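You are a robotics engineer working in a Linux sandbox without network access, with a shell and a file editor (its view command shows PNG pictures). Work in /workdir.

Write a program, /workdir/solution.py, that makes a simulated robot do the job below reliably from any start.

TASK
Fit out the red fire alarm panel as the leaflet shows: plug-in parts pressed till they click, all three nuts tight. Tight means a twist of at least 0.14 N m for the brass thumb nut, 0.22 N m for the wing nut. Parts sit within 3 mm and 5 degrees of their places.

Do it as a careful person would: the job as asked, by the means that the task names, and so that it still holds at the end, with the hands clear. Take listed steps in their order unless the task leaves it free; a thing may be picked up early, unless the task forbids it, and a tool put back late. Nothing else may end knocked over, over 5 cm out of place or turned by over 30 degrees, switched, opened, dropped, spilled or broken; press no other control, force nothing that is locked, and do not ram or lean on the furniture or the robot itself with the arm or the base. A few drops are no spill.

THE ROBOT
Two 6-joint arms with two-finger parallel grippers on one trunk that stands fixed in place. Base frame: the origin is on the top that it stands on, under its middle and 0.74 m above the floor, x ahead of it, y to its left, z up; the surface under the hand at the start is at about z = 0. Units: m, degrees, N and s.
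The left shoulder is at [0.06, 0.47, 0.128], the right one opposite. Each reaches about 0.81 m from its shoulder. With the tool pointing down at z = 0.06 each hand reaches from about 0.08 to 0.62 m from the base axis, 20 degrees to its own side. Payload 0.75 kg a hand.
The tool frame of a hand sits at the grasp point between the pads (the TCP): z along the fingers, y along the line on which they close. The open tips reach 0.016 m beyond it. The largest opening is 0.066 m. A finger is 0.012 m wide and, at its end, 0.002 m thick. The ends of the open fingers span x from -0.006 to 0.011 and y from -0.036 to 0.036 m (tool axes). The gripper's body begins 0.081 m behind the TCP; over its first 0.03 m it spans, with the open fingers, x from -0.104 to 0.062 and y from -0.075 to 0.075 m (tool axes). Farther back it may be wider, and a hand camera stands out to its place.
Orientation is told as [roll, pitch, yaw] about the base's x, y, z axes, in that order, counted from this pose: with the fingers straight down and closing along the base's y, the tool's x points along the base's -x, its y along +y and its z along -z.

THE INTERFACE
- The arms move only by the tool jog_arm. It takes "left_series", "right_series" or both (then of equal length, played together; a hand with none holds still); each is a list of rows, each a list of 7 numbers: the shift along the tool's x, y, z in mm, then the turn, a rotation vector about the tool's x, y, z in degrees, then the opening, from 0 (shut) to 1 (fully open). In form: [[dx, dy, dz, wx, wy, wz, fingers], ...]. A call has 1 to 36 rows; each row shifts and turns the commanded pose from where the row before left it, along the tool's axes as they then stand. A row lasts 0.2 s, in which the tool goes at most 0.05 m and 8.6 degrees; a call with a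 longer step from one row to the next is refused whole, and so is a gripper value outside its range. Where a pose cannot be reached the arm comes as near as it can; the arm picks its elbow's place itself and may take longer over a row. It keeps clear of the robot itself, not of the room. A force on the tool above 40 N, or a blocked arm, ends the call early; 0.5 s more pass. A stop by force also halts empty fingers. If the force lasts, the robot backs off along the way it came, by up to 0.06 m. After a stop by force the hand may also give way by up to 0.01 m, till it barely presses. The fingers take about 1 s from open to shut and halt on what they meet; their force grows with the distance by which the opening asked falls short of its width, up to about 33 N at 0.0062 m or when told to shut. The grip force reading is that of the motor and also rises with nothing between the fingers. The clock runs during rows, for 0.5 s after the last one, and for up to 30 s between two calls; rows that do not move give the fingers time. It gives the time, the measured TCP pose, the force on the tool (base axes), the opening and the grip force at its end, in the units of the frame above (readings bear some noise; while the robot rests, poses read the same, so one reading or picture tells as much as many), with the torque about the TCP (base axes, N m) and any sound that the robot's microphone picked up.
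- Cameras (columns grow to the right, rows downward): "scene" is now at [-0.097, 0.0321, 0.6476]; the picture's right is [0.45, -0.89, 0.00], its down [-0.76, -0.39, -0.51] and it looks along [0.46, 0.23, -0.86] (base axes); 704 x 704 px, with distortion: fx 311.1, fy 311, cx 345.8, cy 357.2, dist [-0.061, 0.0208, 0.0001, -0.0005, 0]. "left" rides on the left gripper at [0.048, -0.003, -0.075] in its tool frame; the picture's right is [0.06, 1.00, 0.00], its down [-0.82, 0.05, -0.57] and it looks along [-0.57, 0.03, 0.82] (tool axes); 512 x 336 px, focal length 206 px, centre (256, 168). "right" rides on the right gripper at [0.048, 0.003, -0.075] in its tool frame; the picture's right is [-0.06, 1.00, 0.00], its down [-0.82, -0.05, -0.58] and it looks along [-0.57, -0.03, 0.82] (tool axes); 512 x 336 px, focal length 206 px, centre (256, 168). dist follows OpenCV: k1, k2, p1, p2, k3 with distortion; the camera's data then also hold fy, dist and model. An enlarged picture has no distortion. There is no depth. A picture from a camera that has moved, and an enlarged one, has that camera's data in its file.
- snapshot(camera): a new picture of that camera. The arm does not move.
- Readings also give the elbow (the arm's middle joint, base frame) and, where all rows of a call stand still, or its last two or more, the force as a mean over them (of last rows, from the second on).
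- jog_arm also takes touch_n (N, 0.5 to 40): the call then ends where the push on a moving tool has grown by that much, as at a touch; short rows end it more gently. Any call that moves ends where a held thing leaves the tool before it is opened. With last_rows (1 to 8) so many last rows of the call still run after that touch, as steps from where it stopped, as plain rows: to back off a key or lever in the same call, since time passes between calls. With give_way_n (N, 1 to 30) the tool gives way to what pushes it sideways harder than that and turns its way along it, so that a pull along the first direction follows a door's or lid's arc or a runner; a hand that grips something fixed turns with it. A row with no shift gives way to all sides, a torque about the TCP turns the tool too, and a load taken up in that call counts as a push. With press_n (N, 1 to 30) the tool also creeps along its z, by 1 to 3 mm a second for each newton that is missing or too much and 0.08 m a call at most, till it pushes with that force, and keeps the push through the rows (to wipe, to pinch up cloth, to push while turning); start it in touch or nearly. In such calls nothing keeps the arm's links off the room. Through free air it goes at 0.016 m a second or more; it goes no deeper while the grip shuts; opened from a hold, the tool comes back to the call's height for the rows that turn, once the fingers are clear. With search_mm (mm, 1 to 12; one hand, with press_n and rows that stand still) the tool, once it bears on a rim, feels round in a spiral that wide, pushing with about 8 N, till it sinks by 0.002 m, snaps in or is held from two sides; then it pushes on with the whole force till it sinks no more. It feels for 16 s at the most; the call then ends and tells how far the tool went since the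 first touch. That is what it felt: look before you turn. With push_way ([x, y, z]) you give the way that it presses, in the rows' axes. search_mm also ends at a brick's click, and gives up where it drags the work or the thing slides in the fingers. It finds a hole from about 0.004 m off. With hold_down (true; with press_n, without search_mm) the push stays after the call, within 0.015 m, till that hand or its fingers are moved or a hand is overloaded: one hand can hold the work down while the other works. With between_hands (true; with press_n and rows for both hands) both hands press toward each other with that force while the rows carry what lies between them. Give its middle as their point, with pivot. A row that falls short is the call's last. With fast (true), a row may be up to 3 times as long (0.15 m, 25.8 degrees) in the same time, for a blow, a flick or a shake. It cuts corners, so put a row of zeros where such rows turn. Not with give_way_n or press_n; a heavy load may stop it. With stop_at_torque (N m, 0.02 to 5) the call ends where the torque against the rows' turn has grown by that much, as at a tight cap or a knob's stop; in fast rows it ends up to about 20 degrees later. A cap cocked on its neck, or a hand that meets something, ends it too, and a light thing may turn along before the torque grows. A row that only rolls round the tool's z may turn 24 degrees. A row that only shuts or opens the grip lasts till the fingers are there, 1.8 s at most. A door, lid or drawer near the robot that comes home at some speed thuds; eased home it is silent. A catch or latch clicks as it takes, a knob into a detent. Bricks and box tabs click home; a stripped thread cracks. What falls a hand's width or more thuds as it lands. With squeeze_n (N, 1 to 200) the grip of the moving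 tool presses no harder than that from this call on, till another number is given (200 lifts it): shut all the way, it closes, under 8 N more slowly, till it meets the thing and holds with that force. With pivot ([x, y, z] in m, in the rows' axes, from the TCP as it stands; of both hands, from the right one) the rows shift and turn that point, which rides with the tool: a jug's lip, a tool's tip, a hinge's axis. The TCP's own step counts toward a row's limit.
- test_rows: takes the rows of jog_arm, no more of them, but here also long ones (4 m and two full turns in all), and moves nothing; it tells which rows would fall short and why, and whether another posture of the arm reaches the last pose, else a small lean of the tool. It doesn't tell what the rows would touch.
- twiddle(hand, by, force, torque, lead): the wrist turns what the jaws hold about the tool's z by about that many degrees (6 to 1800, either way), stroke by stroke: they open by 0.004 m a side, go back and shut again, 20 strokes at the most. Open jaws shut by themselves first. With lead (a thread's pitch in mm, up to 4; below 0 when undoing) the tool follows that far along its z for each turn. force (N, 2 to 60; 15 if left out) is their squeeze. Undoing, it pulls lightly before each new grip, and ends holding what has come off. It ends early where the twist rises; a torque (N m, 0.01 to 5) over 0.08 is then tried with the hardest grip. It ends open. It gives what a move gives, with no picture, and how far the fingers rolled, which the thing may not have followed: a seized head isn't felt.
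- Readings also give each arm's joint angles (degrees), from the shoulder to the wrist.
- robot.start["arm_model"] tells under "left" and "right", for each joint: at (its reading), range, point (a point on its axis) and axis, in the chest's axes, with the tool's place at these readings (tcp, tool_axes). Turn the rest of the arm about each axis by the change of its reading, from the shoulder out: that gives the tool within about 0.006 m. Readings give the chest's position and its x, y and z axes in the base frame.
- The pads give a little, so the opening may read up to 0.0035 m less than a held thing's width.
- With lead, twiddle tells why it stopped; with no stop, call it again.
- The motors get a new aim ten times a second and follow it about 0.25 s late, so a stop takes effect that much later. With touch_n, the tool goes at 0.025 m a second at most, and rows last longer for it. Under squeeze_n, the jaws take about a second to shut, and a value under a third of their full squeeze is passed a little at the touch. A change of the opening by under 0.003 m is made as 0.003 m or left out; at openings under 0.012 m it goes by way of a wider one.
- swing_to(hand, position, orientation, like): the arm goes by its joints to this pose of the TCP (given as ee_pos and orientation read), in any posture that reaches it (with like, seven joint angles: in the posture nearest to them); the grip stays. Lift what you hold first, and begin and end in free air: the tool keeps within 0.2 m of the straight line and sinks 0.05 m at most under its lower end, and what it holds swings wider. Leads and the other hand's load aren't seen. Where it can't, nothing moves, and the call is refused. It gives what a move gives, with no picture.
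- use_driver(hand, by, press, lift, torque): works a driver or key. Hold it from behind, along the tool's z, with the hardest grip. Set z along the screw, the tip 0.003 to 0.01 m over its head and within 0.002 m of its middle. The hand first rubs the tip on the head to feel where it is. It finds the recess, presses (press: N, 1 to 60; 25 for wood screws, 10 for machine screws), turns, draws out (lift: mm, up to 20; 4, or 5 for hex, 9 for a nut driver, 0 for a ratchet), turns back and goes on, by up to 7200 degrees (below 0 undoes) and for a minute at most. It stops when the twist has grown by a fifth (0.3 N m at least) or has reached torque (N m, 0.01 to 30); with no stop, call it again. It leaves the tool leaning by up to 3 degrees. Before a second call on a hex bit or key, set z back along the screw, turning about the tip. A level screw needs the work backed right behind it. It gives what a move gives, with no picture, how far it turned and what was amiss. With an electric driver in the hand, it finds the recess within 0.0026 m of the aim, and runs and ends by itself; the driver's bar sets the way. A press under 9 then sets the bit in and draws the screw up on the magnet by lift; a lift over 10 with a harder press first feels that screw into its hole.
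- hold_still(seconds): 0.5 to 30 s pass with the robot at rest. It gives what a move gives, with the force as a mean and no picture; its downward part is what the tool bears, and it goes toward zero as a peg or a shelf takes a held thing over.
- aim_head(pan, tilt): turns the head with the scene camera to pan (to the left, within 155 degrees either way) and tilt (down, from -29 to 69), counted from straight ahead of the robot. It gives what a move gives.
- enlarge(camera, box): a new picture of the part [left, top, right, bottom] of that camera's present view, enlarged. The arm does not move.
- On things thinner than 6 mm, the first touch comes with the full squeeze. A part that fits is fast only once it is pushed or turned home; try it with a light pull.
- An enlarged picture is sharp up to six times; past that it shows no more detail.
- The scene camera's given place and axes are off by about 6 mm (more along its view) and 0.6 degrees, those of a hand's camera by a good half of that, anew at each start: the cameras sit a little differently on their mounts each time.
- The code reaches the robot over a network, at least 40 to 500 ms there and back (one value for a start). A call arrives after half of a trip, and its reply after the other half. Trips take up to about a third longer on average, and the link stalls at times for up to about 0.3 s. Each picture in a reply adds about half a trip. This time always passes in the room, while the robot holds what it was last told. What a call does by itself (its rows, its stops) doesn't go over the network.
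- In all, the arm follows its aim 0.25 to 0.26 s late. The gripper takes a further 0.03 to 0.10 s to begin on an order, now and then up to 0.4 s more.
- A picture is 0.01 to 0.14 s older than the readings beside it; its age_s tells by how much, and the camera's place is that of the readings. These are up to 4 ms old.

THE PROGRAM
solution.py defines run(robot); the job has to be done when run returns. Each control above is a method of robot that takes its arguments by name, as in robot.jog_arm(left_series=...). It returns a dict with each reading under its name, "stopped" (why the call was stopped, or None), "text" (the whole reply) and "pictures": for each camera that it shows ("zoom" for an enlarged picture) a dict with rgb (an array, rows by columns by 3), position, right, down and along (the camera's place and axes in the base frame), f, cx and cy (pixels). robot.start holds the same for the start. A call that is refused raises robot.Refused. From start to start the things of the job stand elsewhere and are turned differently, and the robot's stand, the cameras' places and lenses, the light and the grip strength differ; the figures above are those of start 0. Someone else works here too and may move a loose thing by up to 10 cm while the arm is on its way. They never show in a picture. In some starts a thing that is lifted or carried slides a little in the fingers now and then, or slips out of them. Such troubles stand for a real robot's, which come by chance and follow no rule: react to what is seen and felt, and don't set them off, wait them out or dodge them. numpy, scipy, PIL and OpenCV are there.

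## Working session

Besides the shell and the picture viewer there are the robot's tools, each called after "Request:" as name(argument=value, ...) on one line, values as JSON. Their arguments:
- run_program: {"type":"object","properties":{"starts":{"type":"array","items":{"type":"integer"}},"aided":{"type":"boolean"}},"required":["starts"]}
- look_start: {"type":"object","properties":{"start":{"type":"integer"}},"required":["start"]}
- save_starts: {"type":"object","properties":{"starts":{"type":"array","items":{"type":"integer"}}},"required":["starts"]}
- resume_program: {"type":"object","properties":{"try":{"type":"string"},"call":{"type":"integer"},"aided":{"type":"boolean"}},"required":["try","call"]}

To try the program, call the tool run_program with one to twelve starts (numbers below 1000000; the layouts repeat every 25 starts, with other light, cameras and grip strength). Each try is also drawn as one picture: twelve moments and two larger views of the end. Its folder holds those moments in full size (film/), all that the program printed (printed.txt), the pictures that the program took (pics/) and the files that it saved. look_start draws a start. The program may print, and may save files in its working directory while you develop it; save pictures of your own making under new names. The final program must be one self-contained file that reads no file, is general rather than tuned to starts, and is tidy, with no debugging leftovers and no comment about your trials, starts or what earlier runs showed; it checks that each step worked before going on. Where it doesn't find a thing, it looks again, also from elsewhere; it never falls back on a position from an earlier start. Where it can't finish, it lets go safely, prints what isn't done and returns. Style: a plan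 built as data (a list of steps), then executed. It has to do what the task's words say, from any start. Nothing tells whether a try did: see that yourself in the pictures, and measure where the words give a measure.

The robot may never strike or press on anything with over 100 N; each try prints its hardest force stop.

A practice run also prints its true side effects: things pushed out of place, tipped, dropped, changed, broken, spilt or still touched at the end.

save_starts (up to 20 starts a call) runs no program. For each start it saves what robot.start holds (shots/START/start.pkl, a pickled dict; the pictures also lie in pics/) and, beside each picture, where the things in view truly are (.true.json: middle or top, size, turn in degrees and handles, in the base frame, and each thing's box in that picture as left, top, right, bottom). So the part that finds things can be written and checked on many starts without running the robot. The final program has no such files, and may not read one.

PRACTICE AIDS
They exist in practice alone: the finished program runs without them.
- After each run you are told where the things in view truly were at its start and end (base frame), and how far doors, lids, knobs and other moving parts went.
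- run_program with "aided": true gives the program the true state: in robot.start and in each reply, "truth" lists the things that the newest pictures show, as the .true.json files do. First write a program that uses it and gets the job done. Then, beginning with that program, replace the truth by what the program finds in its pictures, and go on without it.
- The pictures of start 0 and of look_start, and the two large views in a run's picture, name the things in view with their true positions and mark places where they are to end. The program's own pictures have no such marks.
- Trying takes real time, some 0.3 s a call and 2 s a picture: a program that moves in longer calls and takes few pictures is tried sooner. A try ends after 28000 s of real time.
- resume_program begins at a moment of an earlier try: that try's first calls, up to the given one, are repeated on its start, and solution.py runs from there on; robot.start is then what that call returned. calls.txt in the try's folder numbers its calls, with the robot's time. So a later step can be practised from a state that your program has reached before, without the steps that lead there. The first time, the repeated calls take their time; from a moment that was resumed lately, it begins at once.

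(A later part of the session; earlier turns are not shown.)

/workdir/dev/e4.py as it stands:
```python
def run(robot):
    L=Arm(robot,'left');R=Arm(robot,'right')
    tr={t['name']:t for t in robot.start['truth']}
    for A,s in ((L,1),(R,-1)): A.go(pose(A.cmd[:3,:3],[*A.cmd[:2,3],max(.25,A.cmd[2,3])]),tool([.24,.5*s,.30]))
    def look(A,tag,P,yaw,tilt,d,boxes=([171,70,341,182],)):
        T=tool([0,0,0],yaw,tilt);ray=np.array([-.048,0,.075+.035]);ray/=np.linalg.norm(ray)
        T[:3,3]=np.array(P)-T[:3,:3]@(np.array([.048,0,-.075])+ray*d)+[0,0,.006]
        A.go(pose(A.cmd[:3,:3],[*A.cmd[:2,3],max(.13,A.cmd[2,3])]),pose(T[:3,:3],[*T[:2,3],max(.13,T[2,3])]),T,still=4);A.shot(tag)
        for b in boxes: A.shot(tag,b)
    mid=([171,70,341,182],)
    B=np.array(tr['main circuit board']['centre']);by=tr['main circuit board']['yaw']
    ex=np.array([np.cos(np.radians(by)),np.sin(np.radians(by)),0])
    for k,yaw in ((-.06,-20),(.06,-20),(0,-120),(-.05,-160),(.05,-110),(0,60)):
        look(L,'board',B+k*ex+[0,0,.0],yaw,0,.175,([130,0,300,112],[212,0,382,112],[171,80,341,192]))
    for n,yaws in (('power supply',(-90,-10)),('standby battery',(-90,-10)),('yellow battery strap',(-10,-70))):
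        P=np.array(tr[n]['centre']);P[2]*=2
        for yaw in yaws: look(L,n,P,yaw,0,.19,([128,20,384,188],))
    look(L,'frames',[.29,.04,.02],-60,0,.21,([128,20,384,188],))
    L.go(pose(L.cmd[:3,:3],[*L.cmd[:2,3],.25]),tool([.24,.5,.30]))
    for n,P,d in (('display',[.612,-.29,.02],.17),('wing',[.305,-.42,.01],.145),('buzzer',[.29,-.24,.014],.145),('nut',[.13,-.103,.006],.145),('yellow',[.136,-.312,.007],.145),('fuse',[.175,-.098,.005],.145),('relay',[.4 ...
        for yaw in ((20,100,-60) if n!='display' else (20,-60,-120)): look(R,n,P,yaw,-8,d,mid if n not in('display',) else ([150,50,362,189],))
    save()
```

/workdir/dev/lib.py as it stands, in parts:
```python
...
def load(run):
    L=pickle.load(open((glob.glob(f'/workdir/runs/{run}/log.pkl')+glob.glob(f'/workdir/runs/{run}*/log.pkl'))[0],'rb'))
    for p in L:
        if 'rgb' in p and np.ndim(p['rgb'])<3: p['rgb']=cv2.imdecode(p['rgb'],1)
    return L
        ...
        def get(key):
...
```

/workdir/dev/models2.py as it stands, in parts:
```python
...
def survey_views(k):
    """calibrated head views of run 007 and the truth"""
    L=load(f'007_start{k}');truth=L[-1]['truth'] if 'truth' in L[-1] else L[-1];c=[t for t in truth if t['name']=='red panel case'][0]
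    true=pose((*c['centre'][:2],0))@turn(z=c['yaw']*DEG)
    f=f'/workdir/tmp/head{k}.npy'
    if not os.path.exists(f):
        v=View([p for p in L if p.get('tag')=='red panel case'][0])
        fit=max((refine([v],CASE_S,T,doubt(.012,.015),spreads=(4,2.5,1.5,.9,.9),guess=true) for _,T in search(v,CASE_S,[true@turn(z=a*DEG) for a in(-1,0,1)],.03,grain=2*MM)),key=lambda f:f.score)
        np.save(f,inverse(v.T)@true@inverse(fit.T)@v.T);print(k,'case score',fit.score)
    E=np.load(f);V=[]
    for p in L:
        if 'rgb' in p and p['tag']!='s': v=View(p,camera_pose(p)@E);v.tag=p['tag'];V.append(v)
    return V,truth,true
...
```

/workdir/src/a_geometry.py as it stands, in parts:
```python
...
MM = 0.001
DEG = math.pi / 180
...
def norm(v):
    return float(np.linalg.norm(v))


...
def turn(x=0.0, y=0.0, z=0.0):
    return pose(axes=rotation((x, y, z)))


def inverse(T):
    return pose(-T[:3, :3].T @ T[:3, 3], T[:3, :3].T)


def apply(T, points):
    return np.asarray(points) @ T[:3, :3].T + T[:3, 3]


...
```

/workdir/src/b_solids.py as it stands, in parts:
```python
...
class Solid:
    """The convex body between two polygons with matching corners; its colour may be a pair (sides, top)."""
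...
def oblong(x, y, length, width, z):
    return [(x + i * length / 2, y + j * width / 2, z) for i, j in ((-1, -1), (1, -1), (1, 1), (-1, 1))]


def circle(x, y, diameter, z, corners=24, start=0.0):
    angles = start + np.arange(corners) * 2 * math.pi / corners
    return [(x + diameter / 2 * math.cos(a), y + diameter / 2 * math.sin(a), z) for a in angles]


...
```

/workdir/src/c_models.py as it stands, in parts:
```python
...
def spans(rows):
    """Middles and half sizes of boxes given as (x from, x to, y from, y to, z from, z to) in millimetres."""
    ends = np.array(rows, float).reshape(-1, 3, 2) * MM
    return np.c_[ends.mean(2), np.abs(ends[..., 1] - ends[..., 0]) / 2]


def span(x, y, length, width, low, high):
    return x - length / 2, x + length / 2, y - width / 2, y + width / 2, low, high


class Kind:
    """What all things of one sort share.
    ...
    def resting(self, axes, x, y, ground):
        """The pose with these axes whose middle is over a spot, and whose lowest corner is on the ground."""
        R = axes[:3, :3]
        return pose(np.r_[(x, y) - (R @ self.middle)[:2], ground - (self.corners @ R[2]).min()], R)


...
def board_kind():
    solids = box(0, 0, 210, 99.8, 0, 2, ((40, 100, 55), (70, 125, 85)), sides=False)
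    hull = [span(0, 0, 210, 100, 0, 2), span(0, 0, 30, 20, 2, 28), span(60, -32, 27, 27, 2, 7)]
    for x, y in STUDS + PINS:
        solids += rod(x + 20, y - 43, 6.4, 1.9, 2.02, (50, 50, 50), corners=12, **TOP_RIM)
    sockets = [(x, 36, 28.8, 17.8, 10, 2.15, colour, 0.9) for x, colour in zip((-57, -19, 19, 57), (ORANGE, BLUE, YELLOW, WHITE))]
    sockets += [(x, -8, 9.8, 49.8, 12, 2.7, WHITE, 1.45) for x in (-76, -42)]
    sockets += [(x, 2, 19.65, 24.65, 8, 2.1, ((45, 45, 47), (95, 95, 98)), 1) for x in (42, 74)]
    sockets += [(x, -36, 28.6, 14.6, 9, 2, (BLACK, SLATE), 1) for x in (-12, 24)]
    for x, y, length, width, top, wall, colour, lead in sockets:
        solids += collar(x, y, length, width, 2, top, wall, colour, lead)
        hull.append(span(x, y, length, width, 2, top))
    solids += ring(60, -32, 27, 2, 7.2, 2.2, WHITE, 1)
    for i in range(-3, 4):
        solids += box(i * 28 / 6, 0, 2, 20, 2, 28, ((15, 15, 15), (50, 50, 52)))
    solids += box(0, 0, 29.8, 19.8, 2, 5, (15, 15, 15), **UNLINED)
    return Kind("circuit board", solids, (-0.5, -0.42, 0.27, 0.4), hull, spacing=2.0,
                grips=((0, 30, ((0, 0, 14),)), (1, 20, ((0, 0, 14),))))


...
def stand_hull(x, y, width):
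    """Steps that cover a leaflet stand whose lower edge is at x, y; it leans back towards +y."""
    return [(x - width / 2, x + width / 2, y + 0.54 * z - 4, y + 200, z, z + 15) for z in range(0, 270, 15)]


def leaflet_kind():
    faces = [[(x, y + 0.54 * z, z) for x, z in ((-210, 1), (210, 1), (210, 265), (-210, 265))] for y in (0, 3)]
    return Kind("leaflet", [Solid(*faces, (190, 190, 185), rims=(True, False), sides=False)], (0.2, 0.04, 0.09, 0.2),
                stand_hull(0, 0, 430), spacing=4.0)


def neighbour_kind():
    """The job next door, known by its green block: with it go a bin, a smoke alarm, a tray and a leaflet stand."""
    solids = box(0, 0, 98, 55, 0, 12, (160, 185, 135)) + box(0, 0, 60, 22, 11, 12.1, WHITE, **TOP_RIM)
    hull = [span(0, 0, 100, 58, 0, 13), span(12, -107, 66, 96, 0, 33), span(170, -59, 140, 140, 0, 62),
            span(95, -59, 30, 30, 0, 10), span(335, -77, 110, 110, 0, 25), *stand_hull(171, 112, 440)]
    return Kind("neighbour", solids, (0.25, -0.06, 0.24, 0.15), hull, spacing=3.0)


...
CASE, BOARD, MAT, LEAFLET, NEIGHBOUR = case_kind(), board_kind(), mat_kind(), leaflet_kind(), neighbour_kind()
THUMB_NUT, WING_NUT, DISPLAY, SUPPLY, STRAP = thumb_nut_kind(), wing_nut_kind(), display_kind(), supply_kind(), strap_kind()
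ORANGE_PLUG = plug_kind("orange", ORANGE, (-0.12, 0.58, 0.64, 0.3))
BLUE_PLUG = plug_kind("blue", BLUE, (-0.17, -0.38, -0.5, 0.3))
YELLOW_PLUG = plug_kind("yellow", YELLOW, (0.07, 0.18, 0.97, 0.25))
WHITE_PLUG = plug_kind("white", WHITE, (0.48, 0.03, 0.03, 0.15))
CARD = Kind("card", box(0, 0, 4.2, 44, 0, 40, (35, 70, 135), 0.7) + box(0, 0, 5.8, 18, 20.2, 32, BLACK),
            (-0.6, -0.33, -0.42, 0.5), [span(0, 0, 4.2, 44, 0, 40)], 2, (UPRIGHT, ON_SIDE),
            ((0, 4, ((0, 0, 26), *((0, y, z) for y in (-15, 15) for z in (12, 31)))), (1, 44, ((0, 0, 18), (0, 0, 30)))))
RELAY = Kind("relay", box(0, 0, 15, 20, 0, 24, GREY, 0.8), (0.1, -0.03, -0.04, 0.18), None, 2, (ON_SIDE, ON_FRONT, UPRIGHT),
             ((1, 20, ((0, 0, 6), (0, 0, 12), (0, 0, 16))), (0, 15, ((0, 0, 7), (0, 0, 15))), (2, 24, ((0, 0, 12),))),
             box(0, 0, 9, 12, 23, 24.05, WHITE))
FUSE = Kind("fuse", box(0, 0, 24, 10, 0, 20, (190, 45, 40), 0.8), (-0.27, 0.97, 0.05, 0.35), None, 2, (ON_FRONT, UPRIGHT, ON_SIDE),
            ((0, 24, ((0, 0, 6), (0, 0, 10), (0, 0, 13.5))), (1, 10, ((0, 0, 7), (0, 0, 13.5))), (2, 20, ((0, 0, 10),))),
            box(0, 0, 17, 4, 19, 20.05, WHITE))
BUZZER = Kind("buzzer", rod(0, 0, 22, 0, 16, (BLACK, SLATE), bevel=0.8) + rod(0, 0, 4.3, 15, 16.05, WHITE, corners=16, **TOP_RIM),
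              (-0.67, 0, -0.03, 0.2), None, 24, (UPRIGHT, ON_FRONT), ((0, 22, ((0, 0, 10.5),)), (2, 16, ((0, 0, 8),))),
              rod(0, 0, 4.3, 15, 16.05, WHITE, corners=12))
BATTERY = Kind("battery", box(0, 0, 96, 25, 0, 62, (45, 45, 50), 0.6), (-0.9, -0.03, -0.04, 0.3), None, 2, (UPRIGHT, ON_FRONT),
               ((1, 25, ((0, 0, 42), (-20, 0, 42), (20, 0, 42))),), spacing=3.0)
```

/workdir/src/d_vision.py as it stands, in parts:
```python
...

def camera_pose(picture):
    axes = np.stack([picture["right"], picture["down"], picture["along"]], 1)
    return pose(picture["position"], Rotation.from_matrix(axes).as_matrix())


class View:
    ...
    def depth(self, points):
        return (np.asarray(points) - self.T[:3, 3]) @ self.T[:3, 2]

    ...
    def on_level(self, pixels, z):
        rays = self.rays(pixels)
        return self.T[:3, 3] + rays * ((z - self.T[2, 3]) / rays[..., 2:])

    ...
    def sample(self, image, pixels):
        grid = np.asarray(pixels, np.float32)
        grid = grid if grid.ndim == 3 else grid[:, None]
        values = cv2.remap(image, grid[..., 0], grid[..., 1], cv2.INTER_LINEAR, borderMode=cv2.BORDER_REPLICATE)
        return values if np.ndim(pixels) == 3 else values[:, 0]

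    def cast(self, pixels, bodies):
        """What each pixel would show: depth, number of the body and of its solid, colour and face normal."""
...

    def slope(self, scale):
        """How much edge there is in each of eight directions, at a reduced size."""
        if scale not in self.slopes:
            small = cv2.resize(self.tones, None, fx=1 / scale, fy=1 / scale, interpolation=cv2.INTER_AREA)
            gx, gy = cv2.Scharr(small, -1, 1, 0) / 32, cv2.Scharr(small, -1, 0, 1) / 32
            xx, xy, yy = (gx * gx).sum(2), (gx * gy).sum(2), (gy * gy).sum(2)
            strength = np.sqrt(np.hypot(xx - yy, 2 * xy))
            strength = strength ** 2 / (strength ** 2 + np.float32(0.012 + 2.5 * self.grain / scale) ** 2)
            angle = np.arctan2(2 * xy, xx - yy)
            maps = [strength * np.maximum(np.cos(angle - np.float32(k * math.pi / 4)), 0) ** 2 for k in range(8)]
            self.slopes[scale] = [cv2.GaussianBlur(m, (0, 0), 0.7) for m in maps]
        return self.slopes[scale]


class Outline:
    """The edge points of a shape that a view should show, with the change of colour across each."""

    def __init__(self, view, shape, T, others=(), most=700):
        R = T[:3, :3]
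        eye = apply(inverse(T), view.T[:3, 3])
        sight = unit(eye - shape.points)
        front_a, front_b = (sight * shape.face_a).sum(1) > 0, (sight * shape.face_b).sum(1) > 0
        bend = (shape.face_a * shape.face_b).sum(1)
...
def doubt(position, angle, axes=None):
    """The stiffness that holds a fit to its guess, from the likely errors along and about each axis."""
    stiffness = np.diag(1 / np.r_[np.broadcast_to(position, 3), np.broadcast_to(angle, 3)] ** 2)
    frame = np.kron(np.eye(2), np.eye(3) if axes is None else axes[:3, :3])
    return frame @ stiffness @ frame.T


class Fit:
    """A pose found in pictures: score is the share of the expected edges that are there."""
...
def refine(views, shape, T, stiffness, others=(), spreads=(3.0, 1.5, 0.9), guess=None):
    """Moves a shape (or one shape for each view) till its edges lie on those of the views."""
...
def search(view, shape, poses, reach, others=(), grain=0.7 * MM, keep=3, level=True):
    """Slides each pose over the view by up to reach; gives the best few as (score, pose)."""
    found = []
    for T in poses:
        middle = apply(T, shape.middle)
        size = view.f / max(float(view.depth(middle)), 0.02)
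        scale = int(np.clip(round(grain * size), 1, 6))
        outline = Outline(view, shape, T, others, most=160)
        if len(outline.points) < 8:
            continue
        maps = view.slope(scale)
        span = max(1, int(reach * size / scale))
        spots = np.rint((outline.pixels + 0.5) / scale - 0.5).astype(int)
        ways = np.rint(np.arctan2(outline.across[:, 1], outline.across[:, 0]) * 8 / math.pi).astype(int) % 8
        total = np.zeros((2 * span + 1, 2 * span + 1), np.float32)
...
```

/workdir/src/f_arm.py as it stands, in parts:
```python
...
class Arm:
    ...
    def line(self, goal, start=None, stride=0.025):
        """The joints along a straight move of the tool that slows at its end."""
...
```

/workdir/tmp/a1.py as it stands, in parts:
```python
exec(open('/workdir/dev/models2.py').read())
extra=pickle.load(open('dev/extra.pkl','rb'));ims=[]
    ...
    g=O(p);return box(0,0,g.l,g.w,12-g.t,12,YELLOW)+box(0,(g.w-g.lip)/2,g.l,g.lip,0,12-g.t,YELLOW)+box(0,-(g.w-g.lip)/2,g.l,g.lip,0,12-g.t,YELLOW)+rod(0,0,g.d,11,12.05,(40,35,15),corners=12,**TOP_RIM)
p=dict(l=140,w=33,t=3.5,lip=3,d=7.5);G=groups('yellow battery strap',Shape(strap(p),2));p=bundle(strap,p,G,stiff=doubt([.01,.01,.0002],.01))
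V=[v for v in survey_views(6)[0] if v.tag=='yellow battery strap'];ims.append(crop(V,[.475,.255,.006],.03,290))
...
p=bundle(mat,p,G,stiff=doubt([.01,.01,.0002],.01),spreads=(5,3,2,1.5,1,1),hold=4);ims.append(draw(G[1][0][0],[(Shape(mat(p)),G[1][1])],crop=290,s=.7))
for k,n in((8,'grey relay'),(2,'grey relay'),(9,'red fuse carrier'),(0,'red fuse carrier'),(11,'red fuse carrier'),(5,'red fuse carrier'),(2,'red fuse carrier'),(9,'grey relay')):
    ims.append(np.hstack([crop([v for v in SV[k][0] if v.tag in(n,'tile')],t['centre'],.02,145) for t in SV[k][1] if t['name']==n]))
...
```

```bash
cd /workdir && python3 - <<'E'
s=open('/workdir/src/c_models.py').read()
a=s.index('def leaflet_kind');b=s.index('def neighbour_kind')
s=s[:a]+'''def leaflet_kind():
    lower_part = Solid(oblong(0, 1.5, 420, 3, 1), oblong(0, 55.5, 420, 3, 101), (190, 190, 185), rims=(True, False))
    return Kind("leaflet", [lower_part], (0.25, 0.06, 0.08, 0.2), stand_hull(0, 0, 430), spacing=4.0)


'''+s[b:]
open('/workdir/src/c_models.py','w').write(s)
s=open('/workdir/src/d_vision.py').read()
a=s.index('    def slope(self');b=s.index('class Outline')
s=s[:a]+'''    def slope(self, scale):
        """The edge maps at a reduced size."""
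        if scale not in self.slopes:
            small = cv2.resize(self.tones, None, fx=1 / scale, fy=1 / scale, interpolation=cv2.INTER_AREA)
            self.slopes = {scale: edge_maps(small, 0.012 + 2.5 * self.grain / scale)}
        return self.slopes[scale]


'''+s[b:]
s=s.replace('''def camera_pose(''','''def edge_maps(tones, faint):
    """How much edge there is in each of eight directions; a slope as small as faint counts half."""
    gx, gy = cv2.Scharr(tones, -1, 1, 0) / 32, cv2.Scharr(tones, -1, 0, 1) / 32
    xx, xy, yy = (gx * gx).sum(2), (gx * gy).sum(2), (gy * gy).sum(2)
    strength = np.hypot(xx - yy, 2 * xy)
    strength = strength / (strength + np.float32(faint) ** 2)
    angle = np.arctan2(2 * xy, xx - yy)
    maps = [strength * np.maximum(np.cos(angle - np.float32(k * math.pi / 4)), 0) ** 2 for k in range(8)]
    return [cv2.GaussianBlur(m, (0, 0), 0.7) for m in maps]


def camera_pose(''')
s=s.replace("np.clip(round(grain * size), 1, 6)","np.clip(round(grain * size), 1, 10)")
open('/workdir/src/d_vision.py','w').write(s)
E
cat > src/i_survey.py <<'E'
# ---------------------------------------------------------------------------
# Finding things: pictures are laid onto a map of the bench, on which colour and edges tell where to look closer.
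# ---------------------------------------------------------------------------

SUPPORTS = (MAT, CASE, BOARD)
ROBOT_BLOCKS = blocks(np.eye(4), spans([span(5, 0, 100, 100, 0, 15), span(-5, 0, 70, 66, 0, 700)]
                                       + [span(60, y, *size) for y in (-470, 470)
                                          for size in ((204, 130, 0, 12), (130, 204, 0, 12), (124, 124, 0, 100))]))


class Thing:
    """One thing on the bench. T is its pose, or None while that is not known."""

    def __init__(self, kind):
        self.kind, self.T = kind, None
        self.way_up_known, self.fitted = False, False
        self.holder, self.grasp = None, None

    @property
    def middle(self):
        return apply(self.T, self.kind.middle)

    @property
    def body(self):
        return self.kind.shape, self.T

    @property
    def blocks(self):
        return blocks(self.T, self.kind.hull)


def placed(things):
    return [thing for thing in things if thing.T is not None and not thing.holder]


def bodies_near(things, point, reach=0.07):
    return [t.body for t in placed(things) if norm(t.middle - point) < reach + norm(t.kind.size) / 2]


def ground_at(things, point):
    """The height of what a loose part at this spot would lie on."""
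    levels = [0.0]
    for thing in placed(things):
        if thing.kind in SUPPORTS and (np.abs(apply(inverse(thing.T), point)[:2]) < thing.kind.hull[0, 3:5]).all():
            levels.append(thing.T[2, 3] + 2 * thing.kind.hull[0, 5])
    return max(levels)


class Survey:
    CELL, LEVEL, CORNER, CELLS = 1.5 * MM, 0.01, np.array([-0.02, -0.64]), (490, 1000)
    SMALL, GOOD = 0.05, 0.3

    def __init__(self, views, things):
        self.views, self.things = views, things
        self.points = self.point(np.moveaxis(np.indices(self.CELLS, np.float32), 0, -1))
        self.source, margin = np.full(self.CELLS, -1, np.int8), np.zeros(self.CELLS, np.float32)
        tones = np.zeros((*self.CELLS, 3), np.float32)
        for i, view in enumerate(views):
            pixels = view.pixels(self.points)
            inside = np.minimum(pixels, np.array([view.width, view.height]) - 1 - pixels).min(2)
            better = (inside > margin) & (view.depth(self.points) > 0.03)
            tones[better], margin[better], self.source[better] = view.sample(view.tones, pixels)[better], inside[better], i
        self.seen = cv2.erode((self.source >= 0).astype(np.uint8), np.ones((5, 5))) > 0
        self.edges = edge_maps(tones, 0.012 + views[0].grain)
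        bare = self.seen & ~self.covered(placed(things)) & (np.abs(self.points[..., 0] - 0.3) < 0.25)
        self.bench = np.median(tones[bare if bare.any() else self.seen], axis=0)
        self.tints = self.tint(tones)

    def point(self, cells):
        flat = self.CORNER.astype(np.float32) + np.float32(self.CELL) * cells
        return np.concatenate([flat, np.full_like(flat[..., :1], self.LEVEL)], -1)

    def tint(self, tones):
        return (tones - self.bench) @ np.array([[1 / 3, 1, 0], [1 / 3, -1, 1], [1 / 3, 0, -1]], np.float32)

    def paint(self, outlines, filled):
        """The cells onto which the cameras see these sets of points."""
        result = np.zeros(self.CELLS, bool)
        for i, view in enumerate(self.views):
            mask, eye = np.zeros(self.CELLS, np.uint8), view.T[:3, 3]
            for points in outlines:
                flat = eye + (points - eye) * ((eye[2] - self.LEVEL) / np.maximum(eye[2] - points[:, 2:], 0.05))
                cells = np.rint((flat[:, :2] - self.CORNER) / self.CELL).astype(np.int32)
                if filled:
                    cv2.fillConvexPoly(mask, cv2.convexHull(cells[:, ::-1]), 1)
                else:
                    mask[tuple(cells[((cells >= 0) & (cells < self.CELLS)).all(1)].T)] = 1
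            result |= (self.source == i) & (mask if filled else cv2.dilate(mask, np.ones((4, 4)))).astype(bool)
        return result

    def covered(self, things):
        return self.paint(corners_of(np.vstack([ROBOT_BLOCKS, *(thing.blocks for thing in things)])), True)

    def enclosure(self):
        """How far each cell is ringed, at the distance of a small part's outline, by edges of no known thing."""
        unknown = ~self.paint([apply(t.T, t.kind.shape.points) for t in placed(self.things) if t.kind in SUPPORTS], False)
        sides = []
        for k, edges in enumerate(self.edges):
            way = np.array([math.cos(k * math.pi / 8), math.sin(k * math.pi / 8)])

            def stroke(start, end):
                ends = (tuple(int(round(v)) for v in 11 + at) for at in (start, end))
                return cv2.line(np.zeros((23, 23), np.uint8), *ends, 1)

            along = stroke(3 * way[::-1] * (1, -1), 3 * way[::-1] * (-1, 1))[8:15, 8:15].astype(np.float32)
            edges = cv2.filter2D(edges * (unknown & self.seen), -1, along / along.sum())
            sides.append([cv2.dilate(edges, stroke(4 * sign * way, 10.5 * sign * way)) for sign in (-1, 1)])
        rings = [(sum(four) - np.maximum.reduce(four)) / 3 for four in (sides[k] + sides[k + 4] for k in range(4))]
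        return cv2.GaussianBlur(np.maximum.reduce(rings), (0, 0), 2)

    @staticmethod
    def likeness(kind, tints):
        leeway = np.array([kind.tint[3], *[0.06 + 0.17 * norm(kind.tint[1:3])] * 2], np.float32)
        return np.exp(-0.5 * (((tints - kind.tint[:3].astype(np.float32)) / leeway) ** 2).sum(-1))

    def spots(self, kind, taken, count):
        """The likeliest places for a thing of this kind."""
        width = max(np.sort(kind.size)[1], 0.016)
        if kind.size.max() < self.SMALL and kind is not CARD:
            self.ringed = self.enclosure() if getattr(self, "ringed", None) is None else self.ringed
            cue = cv2.blur(self.likeness(kind, self.tints), (9, 9)) ** 0.5 * (self.ringed + 0.03)
        else:
            cue = self.likeness(kind, self.tints) * (self.seen & ~taken)
            if kind is SUPPLY:
                cue *= np.maximum.reduce(self.edges)
            size = 2 * int(0.4 * kind.size[:2].max() / self.CELL) + 1
            cue = cv2.blur(cv2.blur(cue, (size, size)), (size // 2, size // 2))
        cue, spots = cue * (self.seen & ~taken), []
        for _ in range(count):
            row, column = np.unravel_index(cue.argmax(), cue.shape)
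            if cue[row, column] > 0:
                spots.append((self.views[self.source[row, column]], self.points[row, column].astype(float)))
            cv2.circle(cue, (int(column), int(row)), int(0.7 * width / self.CELL), 0, -1)
        return spots

    def settle(self, kind, T, others):
        """Fits a thing from a rough pose; its score counts edges and colour."""
        middle, radius = apply(T, kind.middle), norm(kind.size) / 2
        margins = [np.min([p := view.pixels(middle), (view.width, view.height) - p]) for view in self.views]
        views = [self.views[i] for i in np.argsort(margins)[::-1][:1 if radius < 0.07 else 2]]
        tips = kind is BOARD or radius < 0.035
        stiffness = doubt((0.01, 0.01, 6 * MM if kind is BOARD else 1.5 * MM), (4 * DEG if tips else 0.4 * DEG,) * 2 + (0.2,))
        fit = refine(views, kind.shape, T, stiffness, others, (4, 2.2, 1.3) if radius < 0.06 else (12, 7, 4, 2, 1.2))
        spots = apply(fit.T, kind.middle + kind.size * np.random.default_rng(0).uniform(-0.45, 0.45, (120, 3)))
        pixels = views[0].pixels(spots)
        pixels = pixels[views[0].inside(pixels)]
        pixels = pixels[views[0].cast(pixels, [(kind.shape, fit.T), *others])[1] == 0]
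        alike = self.likeness(kind, self.tint(views[0].sample(views[0].tones, pixels))) if len(pixels) > 20 else np.zeros(1)
        fit.score *= min(1.0, np.percentile(alike, 85) / 0.5) ** 0.5
        return fit

    def locate(self, kind, view, spot, rests):
        """The best fit of a thing near a spot of the map, lying in any of these ways."""
        others = [] if kind in SUPPORTS else bodies_near(self.things, spot)
        radius, poses = norm(kind.size) / 2, []
        for rest in rests:
            ground = 8 * MM if kind is BOARD else ground_at(self.things, spot)
            height = apply(kind.resting(rest, 0, 0, ground), kind.middle)[2]
            x, y, _ = view.on_level(view.pixels(spot), height)
            whole = 360 / max(kind.turns if abs(rest[2, 2]) > 0.9 else 1, 2 if kind.marked else 1)
            yaws = np.arange(0, whole, 15 if radius < 0.03 else 9 if radius < 0.1 else 6)
            poses += [kind.resting(turn(z=yaw * DEG) @ rest, x, y, ground) for yaw in yaws]
        starts = search(view, kind.shape, poses, 8 * MM + 0.35 * radius, others, max(0.9 * MM, radius / 28), keep=4)
        starts = [T for score, T in starts if score > 0.75 * starts[0][0]]
        if kind is BOARD:
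            starts = [T @ turn(x=a * DEG, y=b * DEG) for T in starts[:2] for a, b in ((0, 0), (0, 6), (0, -6))]
        return max((self.settle(kind, T, others) for T in starts), key=lambda f: f.score, default=Fit(None))

    def confirm(self, thing):
        """Checks that a thing is still about where it was; forgets its place if it is not."""
        T, thing.T = thing.T, None
        others = [] if thing.kind in SUPPORTS else bodies_near(self.things, T[:3, 3])
        view = max(self.views, key=lambda v: np.min([p := v.pixels(apply(T, thing.kind.middle)), (v.width, v.height) - p]))
        starts = search(view, thing.kind.shape, [T], 5 * MM + 0.06 * thing.kind.size.max(), others, 1.2 * MM, keep=1)
        fit = self.settle(thing.kind, starts[0][1], others) if starts else Fit(None)
        if fit.score > self.GOOD:
            thing.T = fit.T

    def find(self, missing, anywhere=False):
        """Looks for things of one kind where and how they mostly lie, or else in every way."""
        kind = missing[0].kind
        open_to_it = (SUPPORTS if anywhere else (MAT,)) if kind not in SUPPORTS else ()
        taken = self.covered([t for t in placed(self.things) if t.kind not in open_to_it])
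        rests = kind.rests if anywhere or kind in (THUMB_NUT, WING_NUT) else kind.rests[:1]
        fits = []
        for view, spot in self.spots(kind, taken, len(missing) + (7 if anywhere else 3)):
            fits.append(self.locate(kind, view, spot, rests))
            if sum(fit.score > 0.55 for fit in fits) >= len(missing) + (kind.size.max() < 0.1):
                break
        self.log = [round(f.score, 2) for f in fits]
        for fit in sorted(fits, key=lambda f: -f.score):
            if missing and fit.score > self.GOOD and all(
                    t.kind in SUPPORTS or norm(t.middle - apply(fit.T, kind.middle)) > 0.013 for t in placed(self.things)):
                thing, *missing = missing
                thing.T, thing.way_up_known = fit.T, not kind.marked
E
cat >> src/h_clearance.py <<'E'
def corners_of(group):
    signs = np.array(list(itertools.product((-1, 1), repeat=3)))
    return group[:, None, :3] + (signs * group[:, None, 3:6]) @ group[:, 6:].reshape(-1, 3, 3).transpose(0, 2, 1)


E
cat > dev/t_survey.py <<'E'
exec(open('/workdir/dev/models2.py').read())
extra=pickle.load(open('/workdir/dev/extra.pkl','rb'))
ORDER=[(CASE,1),(NEIGHBOUR,1),(LEAFLET,1),(BOARD,1),(MAT,1),(STRAP,1),(BATTERY,2),(DISPLAY,1),(SUPPLY,1),(CARD,2),(ORANGE_PLUG,1),(BLUE_PLUG,1),(YELLOW_PLUG,1),(FUSE,2),(THUMB_NUT,2),(WHITE_PLUG,1),(BUZZER,1),(RELAY,2),(WING_NUT,1)]
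NAME={'case':'red panel case','circuit board':'main circuit board','battery':'standby battery','strap':'yellow battery strap','card':'blue zone card','relay':'grey relay','fuse':'red fuse carrier','neighbour':'used'}
out={}
for k in map(int,sys.argv[1:]):
    V,truth,case=survey_views(k);V=[v for v in V if v.tag=='tile'];things=[Thing(kd) for kd,n in ORDER for _ in range(n)]
    t0=time.time();S=Survey(V,things);s=f'{k} init {time.time()-t0:.1f} '
    for kd,n in ORDER:
        t=time.time();S.find([th for th in things if th.kind is kd]);nm=NAME.get(kd.name,kd.name.replace(' plug',' terminal plug'))
        ref=[np.array(x['centre']) for x in truth if x['name']==nm] or extra[k].get(nm,[]);tol=.005 if any(x['name']==nm for x in truth) else .022
        err=[min([norm((th.middle-r)[:2]) for r in ref] or [0]) if th.T is not None else 9 for th in things if th.kind is kd]
        sc=sorted(S.log)[::-1]+[0]
        if max(err)>tol or sc[n-1]<.45 or sc[n]>sc[n-1]-.12 or time.time()-t>2: s+=f'| {kd.name}{"!!" if max(err)>tol else ""} {np.round(np.array(err)*1000).tolist()} {[float(x) for x in S.log]} {time.time()-t:.1f}s '
    print(s,f'total {time.time()-t0:.1f}');out[k]=[(th.kind.name,th.T) for th in things]
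    pickle.dump(out[k],open(f'/workdir/tmp/found{k}.pkl','wb'))
E
(python3 dev/t_survey.py 0 1 2 > tmp/o1.txt 2>&1 & python3 dev/t_survey.py 3 4 5 > tmp/o2.txt 2>&1; wait); cat tmp/o1.txt tmp/o2.txt
```

```text
/workdir/src/i_survey.py:108: RuntimeWarning: overflow encountered in add
  rings = [(sum(four) - np.maximum.reduce(four)) / 3 for four in (sides[k] + sides[k + 4] for k in range(4))]
/workdir/src/i_survey.py:121: RuntimeWarning: invalid value encountered in multiply
  cue = cv2.blur(self.likeness(kind, self.tints), (9, 9)) ** 0.5 * (self.ringed + 0.03)
/workdir/src/i_survey.py:128: RuntimeWarning: invalid value encountered in multiply
  cue, spots = cue * (self.seen & ~taken), []
/workdir/src/i_survey.py:121: RuntimeWarning: invalid value encountered in sqrt
  cue = cv2.blur(self.likeness(kind, self.tints), (9, 9)) ** 0.5 * (self.ringed + 0.03)
0 init 1.0 | neighbour [8.0] [0.49, 0.33, 0.49, 0.49] 0.7s | leaflet [0] [0.34, 0.39, 0.28, 0.14000000059604645] 1.0s | circuit board [3.0] [0.6100000143051147] 2.3s | mat!! [9000] [0.11999999731779099, 0.11999999731779099, 0.1899999976158142, 0.10000000149011612] 3.7s | strap!! [9000] [0.029999999329447746, 0.029999999329447746, 0.009999999776482582, 0.0] 2.1s | battery!! [243.0, 288.0] [0.23, 0.38, 0.43, 0.42, 0.24] 0.7s | display!! [9000] [0.10000000149011612, 0.05000000074505806, 0.03999999910593033, 0.03999999910593033] 1.6s | power supply!! [9000] [0.26, 0.19, 0.16, 0.18] 0.8s | card!! [9000, 9000] [0.23999999463558197, 0.25, 0.20000000298023224, 0.23999999463558197, 0.11999999731779099] 0.6s | orange plug!! [9000] [] 0.1s | blue plug!! [9000] [] 0.0s | yellow plug!! [9000] [] 0.0s | fuse!! [9000, 9000] [] 0.0s | thumb nut!! [9000, 9000] [] 0.0s | white plug!! [9000] [] 0.0s | buzzer!! [9000] [] 0.0s | relay!! [9000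, 9000] [] 0.0s | wing nut!! [9000] [] 0.0s  total 16.2
1 init 1.1 | case!! [9000] [0.009999999776482582, 0.029999999329447746, 0.05999999865889549, 0.019999999552965164] 5.9s | neighbour [11.0] [0.54, 0.54, 0.54, 0.54] 0.7s | leaflet [0] [0.35, 0.17, 0.36, 0.36] 1.0s | circuit board [5.0] [0.43, 0.23, 0.43, 0.2] 8.5s | mat [0] [0.21, 0.5, 0.15, 0.10999999940395355] 3.0s | strap!! [9000] [0.019999999552965164, 0.0, 0.029999999329447746, 0.019999999552965164] 1.4s | battery [1.0, 1.0] [0.79, 0.76, 0.48, 0.79] 0.2s | display!! [23.0] [0.5699999928474426, 0.009999999776482582, 0.009999999776482582, 0.009999999776482582] 1.0s | power supply [1.0] [0.78, 0.78] 0.3s | card!! [5.0, 9000.0] [0.18000000715255737, 0.17000000178813934, 0.25, 0.64, 0.20999999344348907] 0.5s | orange plug!! [9000] [] 0.1s | blue plug!! [9000] [] 0.0s | yellow plug!! [9000] [] 0.0s | fuse!! [9000, 9000] [] 0.0s | thumb nut!! [9000, 9000] [] 0.0s | white plug!! [9000] [] 0.0s | buzzer!! [9000] [] 0.0s | relay!! [9000, 9000] [] 0.0s | wing nut!! [9000] [] 0.0s  total 24.0
2 init 0.8 | case [1.0] [0.51, 0.16, 0.15, 0.0] 5.7s | neighbour [8.0] [0.52, 0.52, 0.52, 0.52] 0.7s | leaflet [0] [0.47, 0.3799999952316284, 0.2800000011920929, 0.20000000298023224] 0.7s | mat!! [9000] [0.11999999731779099, 0.12999999523162842, 0.07999999821186066, 0.09000000357627869] 2.6s | strap!! [9000] [0.0, 0.0, 0.0, 0.0] 1.9s | battery [0.0, 1.0] [0.72, 0.78, 0.72] 0.3s | display!! [9000] [0.23999999463558197, 0.23000000417232513, 0.029999999329447746, 0.05999999865889549] 1.1s | power supply [2.0] [0.81, 0.81] 0.3s | card!! [9000, 9000] [0.20999999344348907, 0.25, 0.25999999046325684, 0.12999999523162842, 0.20000000298023224] 0.4s | orange plug!! [9000] [] 0.1s | blue plug!! [9000] [] 0.0s | yellow plug!! [9000] [] 0.0s | fuse!!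 [9000, 9000] [] 0.0s | thumb nut!! [9000, 9000] [] 0.0s | white plug!! [9000] [] 0.0s | buzzer!! [9000] [] 0.0s | relay!! [9000, 9000] [] 0.0s | wing nut!! [9000] [] 0.0s  total 16.5
/workdir/src/i_survey.py:108: RuntimeWarning: overflow encountered in add
  rings = [(sum(four) - np.maximum.reduce(four)) / 3 for four in (sides[k] + sides[k + 4] for k in range(4))]
/workdir/src/i_survey.py:121: RuntimeWarning: invalid value encountered in multiply
  cue = cv2.blur(self.likeness(kind, self.tints), (9, 9)) ** 0.5 * (self.ringed + 0.03)
/workdir/src/i_survey.py:128: RuntimeWarning: invalid value encountered in multiply
  cue, spots = cue * (self.seen & ~taken), []
/workdir/src/i_survey.py:121: RuntimeWarning: invalid value encountered in sqrt
  cue = cv2.blur(self.likeness(kind, self.tints), (9, 9)) ** 0.5 * (self.ringed + 0.03)
3 init 1.1 | case!! [9000] [0.24, 0.15, 0.17, 0.0] 5.9s | neighbour [10.0] [0.54, 0.53, 0.53, 0.53] 0.8s | mat!! [9000] [0.10999999940395355, 0.07000000029802322, 0.13, 0.03999999910593033] 3.2s | strap!! [9000] [0.0, 0.0, 0.0, 0.0] 2.0s | battery [2.0, 1.0] [0.81, 0.77, 0.81] 0.3s | display!! [9000] [0.23999999463558197, 0.25999999046325684, 0.03999999910593033, 0.2199999988079071] 1.4s | power supply [0.0] [0.8, 0.8] 0.4s | card!! [9000, 9000] [0.25999999046325684, 0.25, 0.27000001072883606, 0.27000001072883606, 0.28999999165534973] 0.6s | orange plug!! [9000] [] 0.1s | blue plug!! [9000] [] 0.0s | yellow plug!! [9000] [] 0.0s | fuse!! [9000, 9000] [] 0.0s | thumb nut!! [9000, 9000] [] 0.0s | white plug!! [9000] [] 0.0s | buzzer!! [9000] [] 0.0s | relay!! [9000, 9000] [] 0.0s | wing nut!! [9000] [] 0.0s  total 18.3
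4 init 1.0 | case!! [9000] [0.029999999329447746, 0.009999999776482582, 0.029999999329447746, 0.029999999329447746] 6.0s | neighbour [12.0] [0.56, 0.56] 0.4s | leaflet [0] [0.5, 0.10000000149011612, 0.54, 0.48] 1.2s | circuit board [0.0] [0.47, 0.45, 0.17, 0.22] 8.7s | strap!! [9000] [0.009999999776482582, 0.0, 0.0, 0.0] 1.7s | battery [1.0, 0.0] [0.82, 0.75, 0.75] 0.2s | display!! [9000] [0.05000000074505806, 0.07000000029802322, 0.15000000596046448, 0.15000000596046448] 0.9s | power supply [2.0] [0.8, 0.8] 0.3s | card!! [4.0, 9000.0] [0.77, 0.75, 0.77] 0.3s | orange plug!! [9000] [] 0.1s | blue plug!! [9000] [] 0.0s | yellow plug!! [9000] [] 0.0s | fuse!! [9000, 9000] [] 0.0s | thumb nut!! [9000, 9000] [] 0.0s | white plug!! [9000] [] 0.0s | buzzer!! [9000] [] 0.0s | relay!! [9000, 9000] [] 0.0s | wing nut!! [9000] [] 0.0s  total 21.9
5 init 0.6 | case!! [9000] [0.029999999329447746, 0.019999999552965164, 0.0, 0.029999999329447746] 4.7s | neighbour [12.0] [0.54, 0.54, 0.54, 0.54] 0.5s | strap!! [9000] [0.009999999776482582, 0.019999999552965164, 0.019999999552965164, 0.0] 1.4s | battery!! [1.0, 670.0] [0.75, 0.3, 0.28, 0.75, 0.75] 0.3s | display!! [9000] [0.20999999344348907, 0.20000000298023224, 0.1899999976158142, 0.25] 1.0s | power supply [2.0] [0.75, 0.75] 0.3s | orange plug!! [9000] [] 0.1s | blue plug!! [9000] [] 0.0s | yellow plug!! [9000] [] 0.0s | fuse!! [9000, 9000] [] 0.0s | thumb nut!! [9000, 9000] [] 0.0s | white plug!! [9000] [] 0.0s | buzzer!! [9000] [] 0.0s | relay!! [9000, 9000] [] 0.0s | wing nut!! [9000] [] 0.0s  total 12.2
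```

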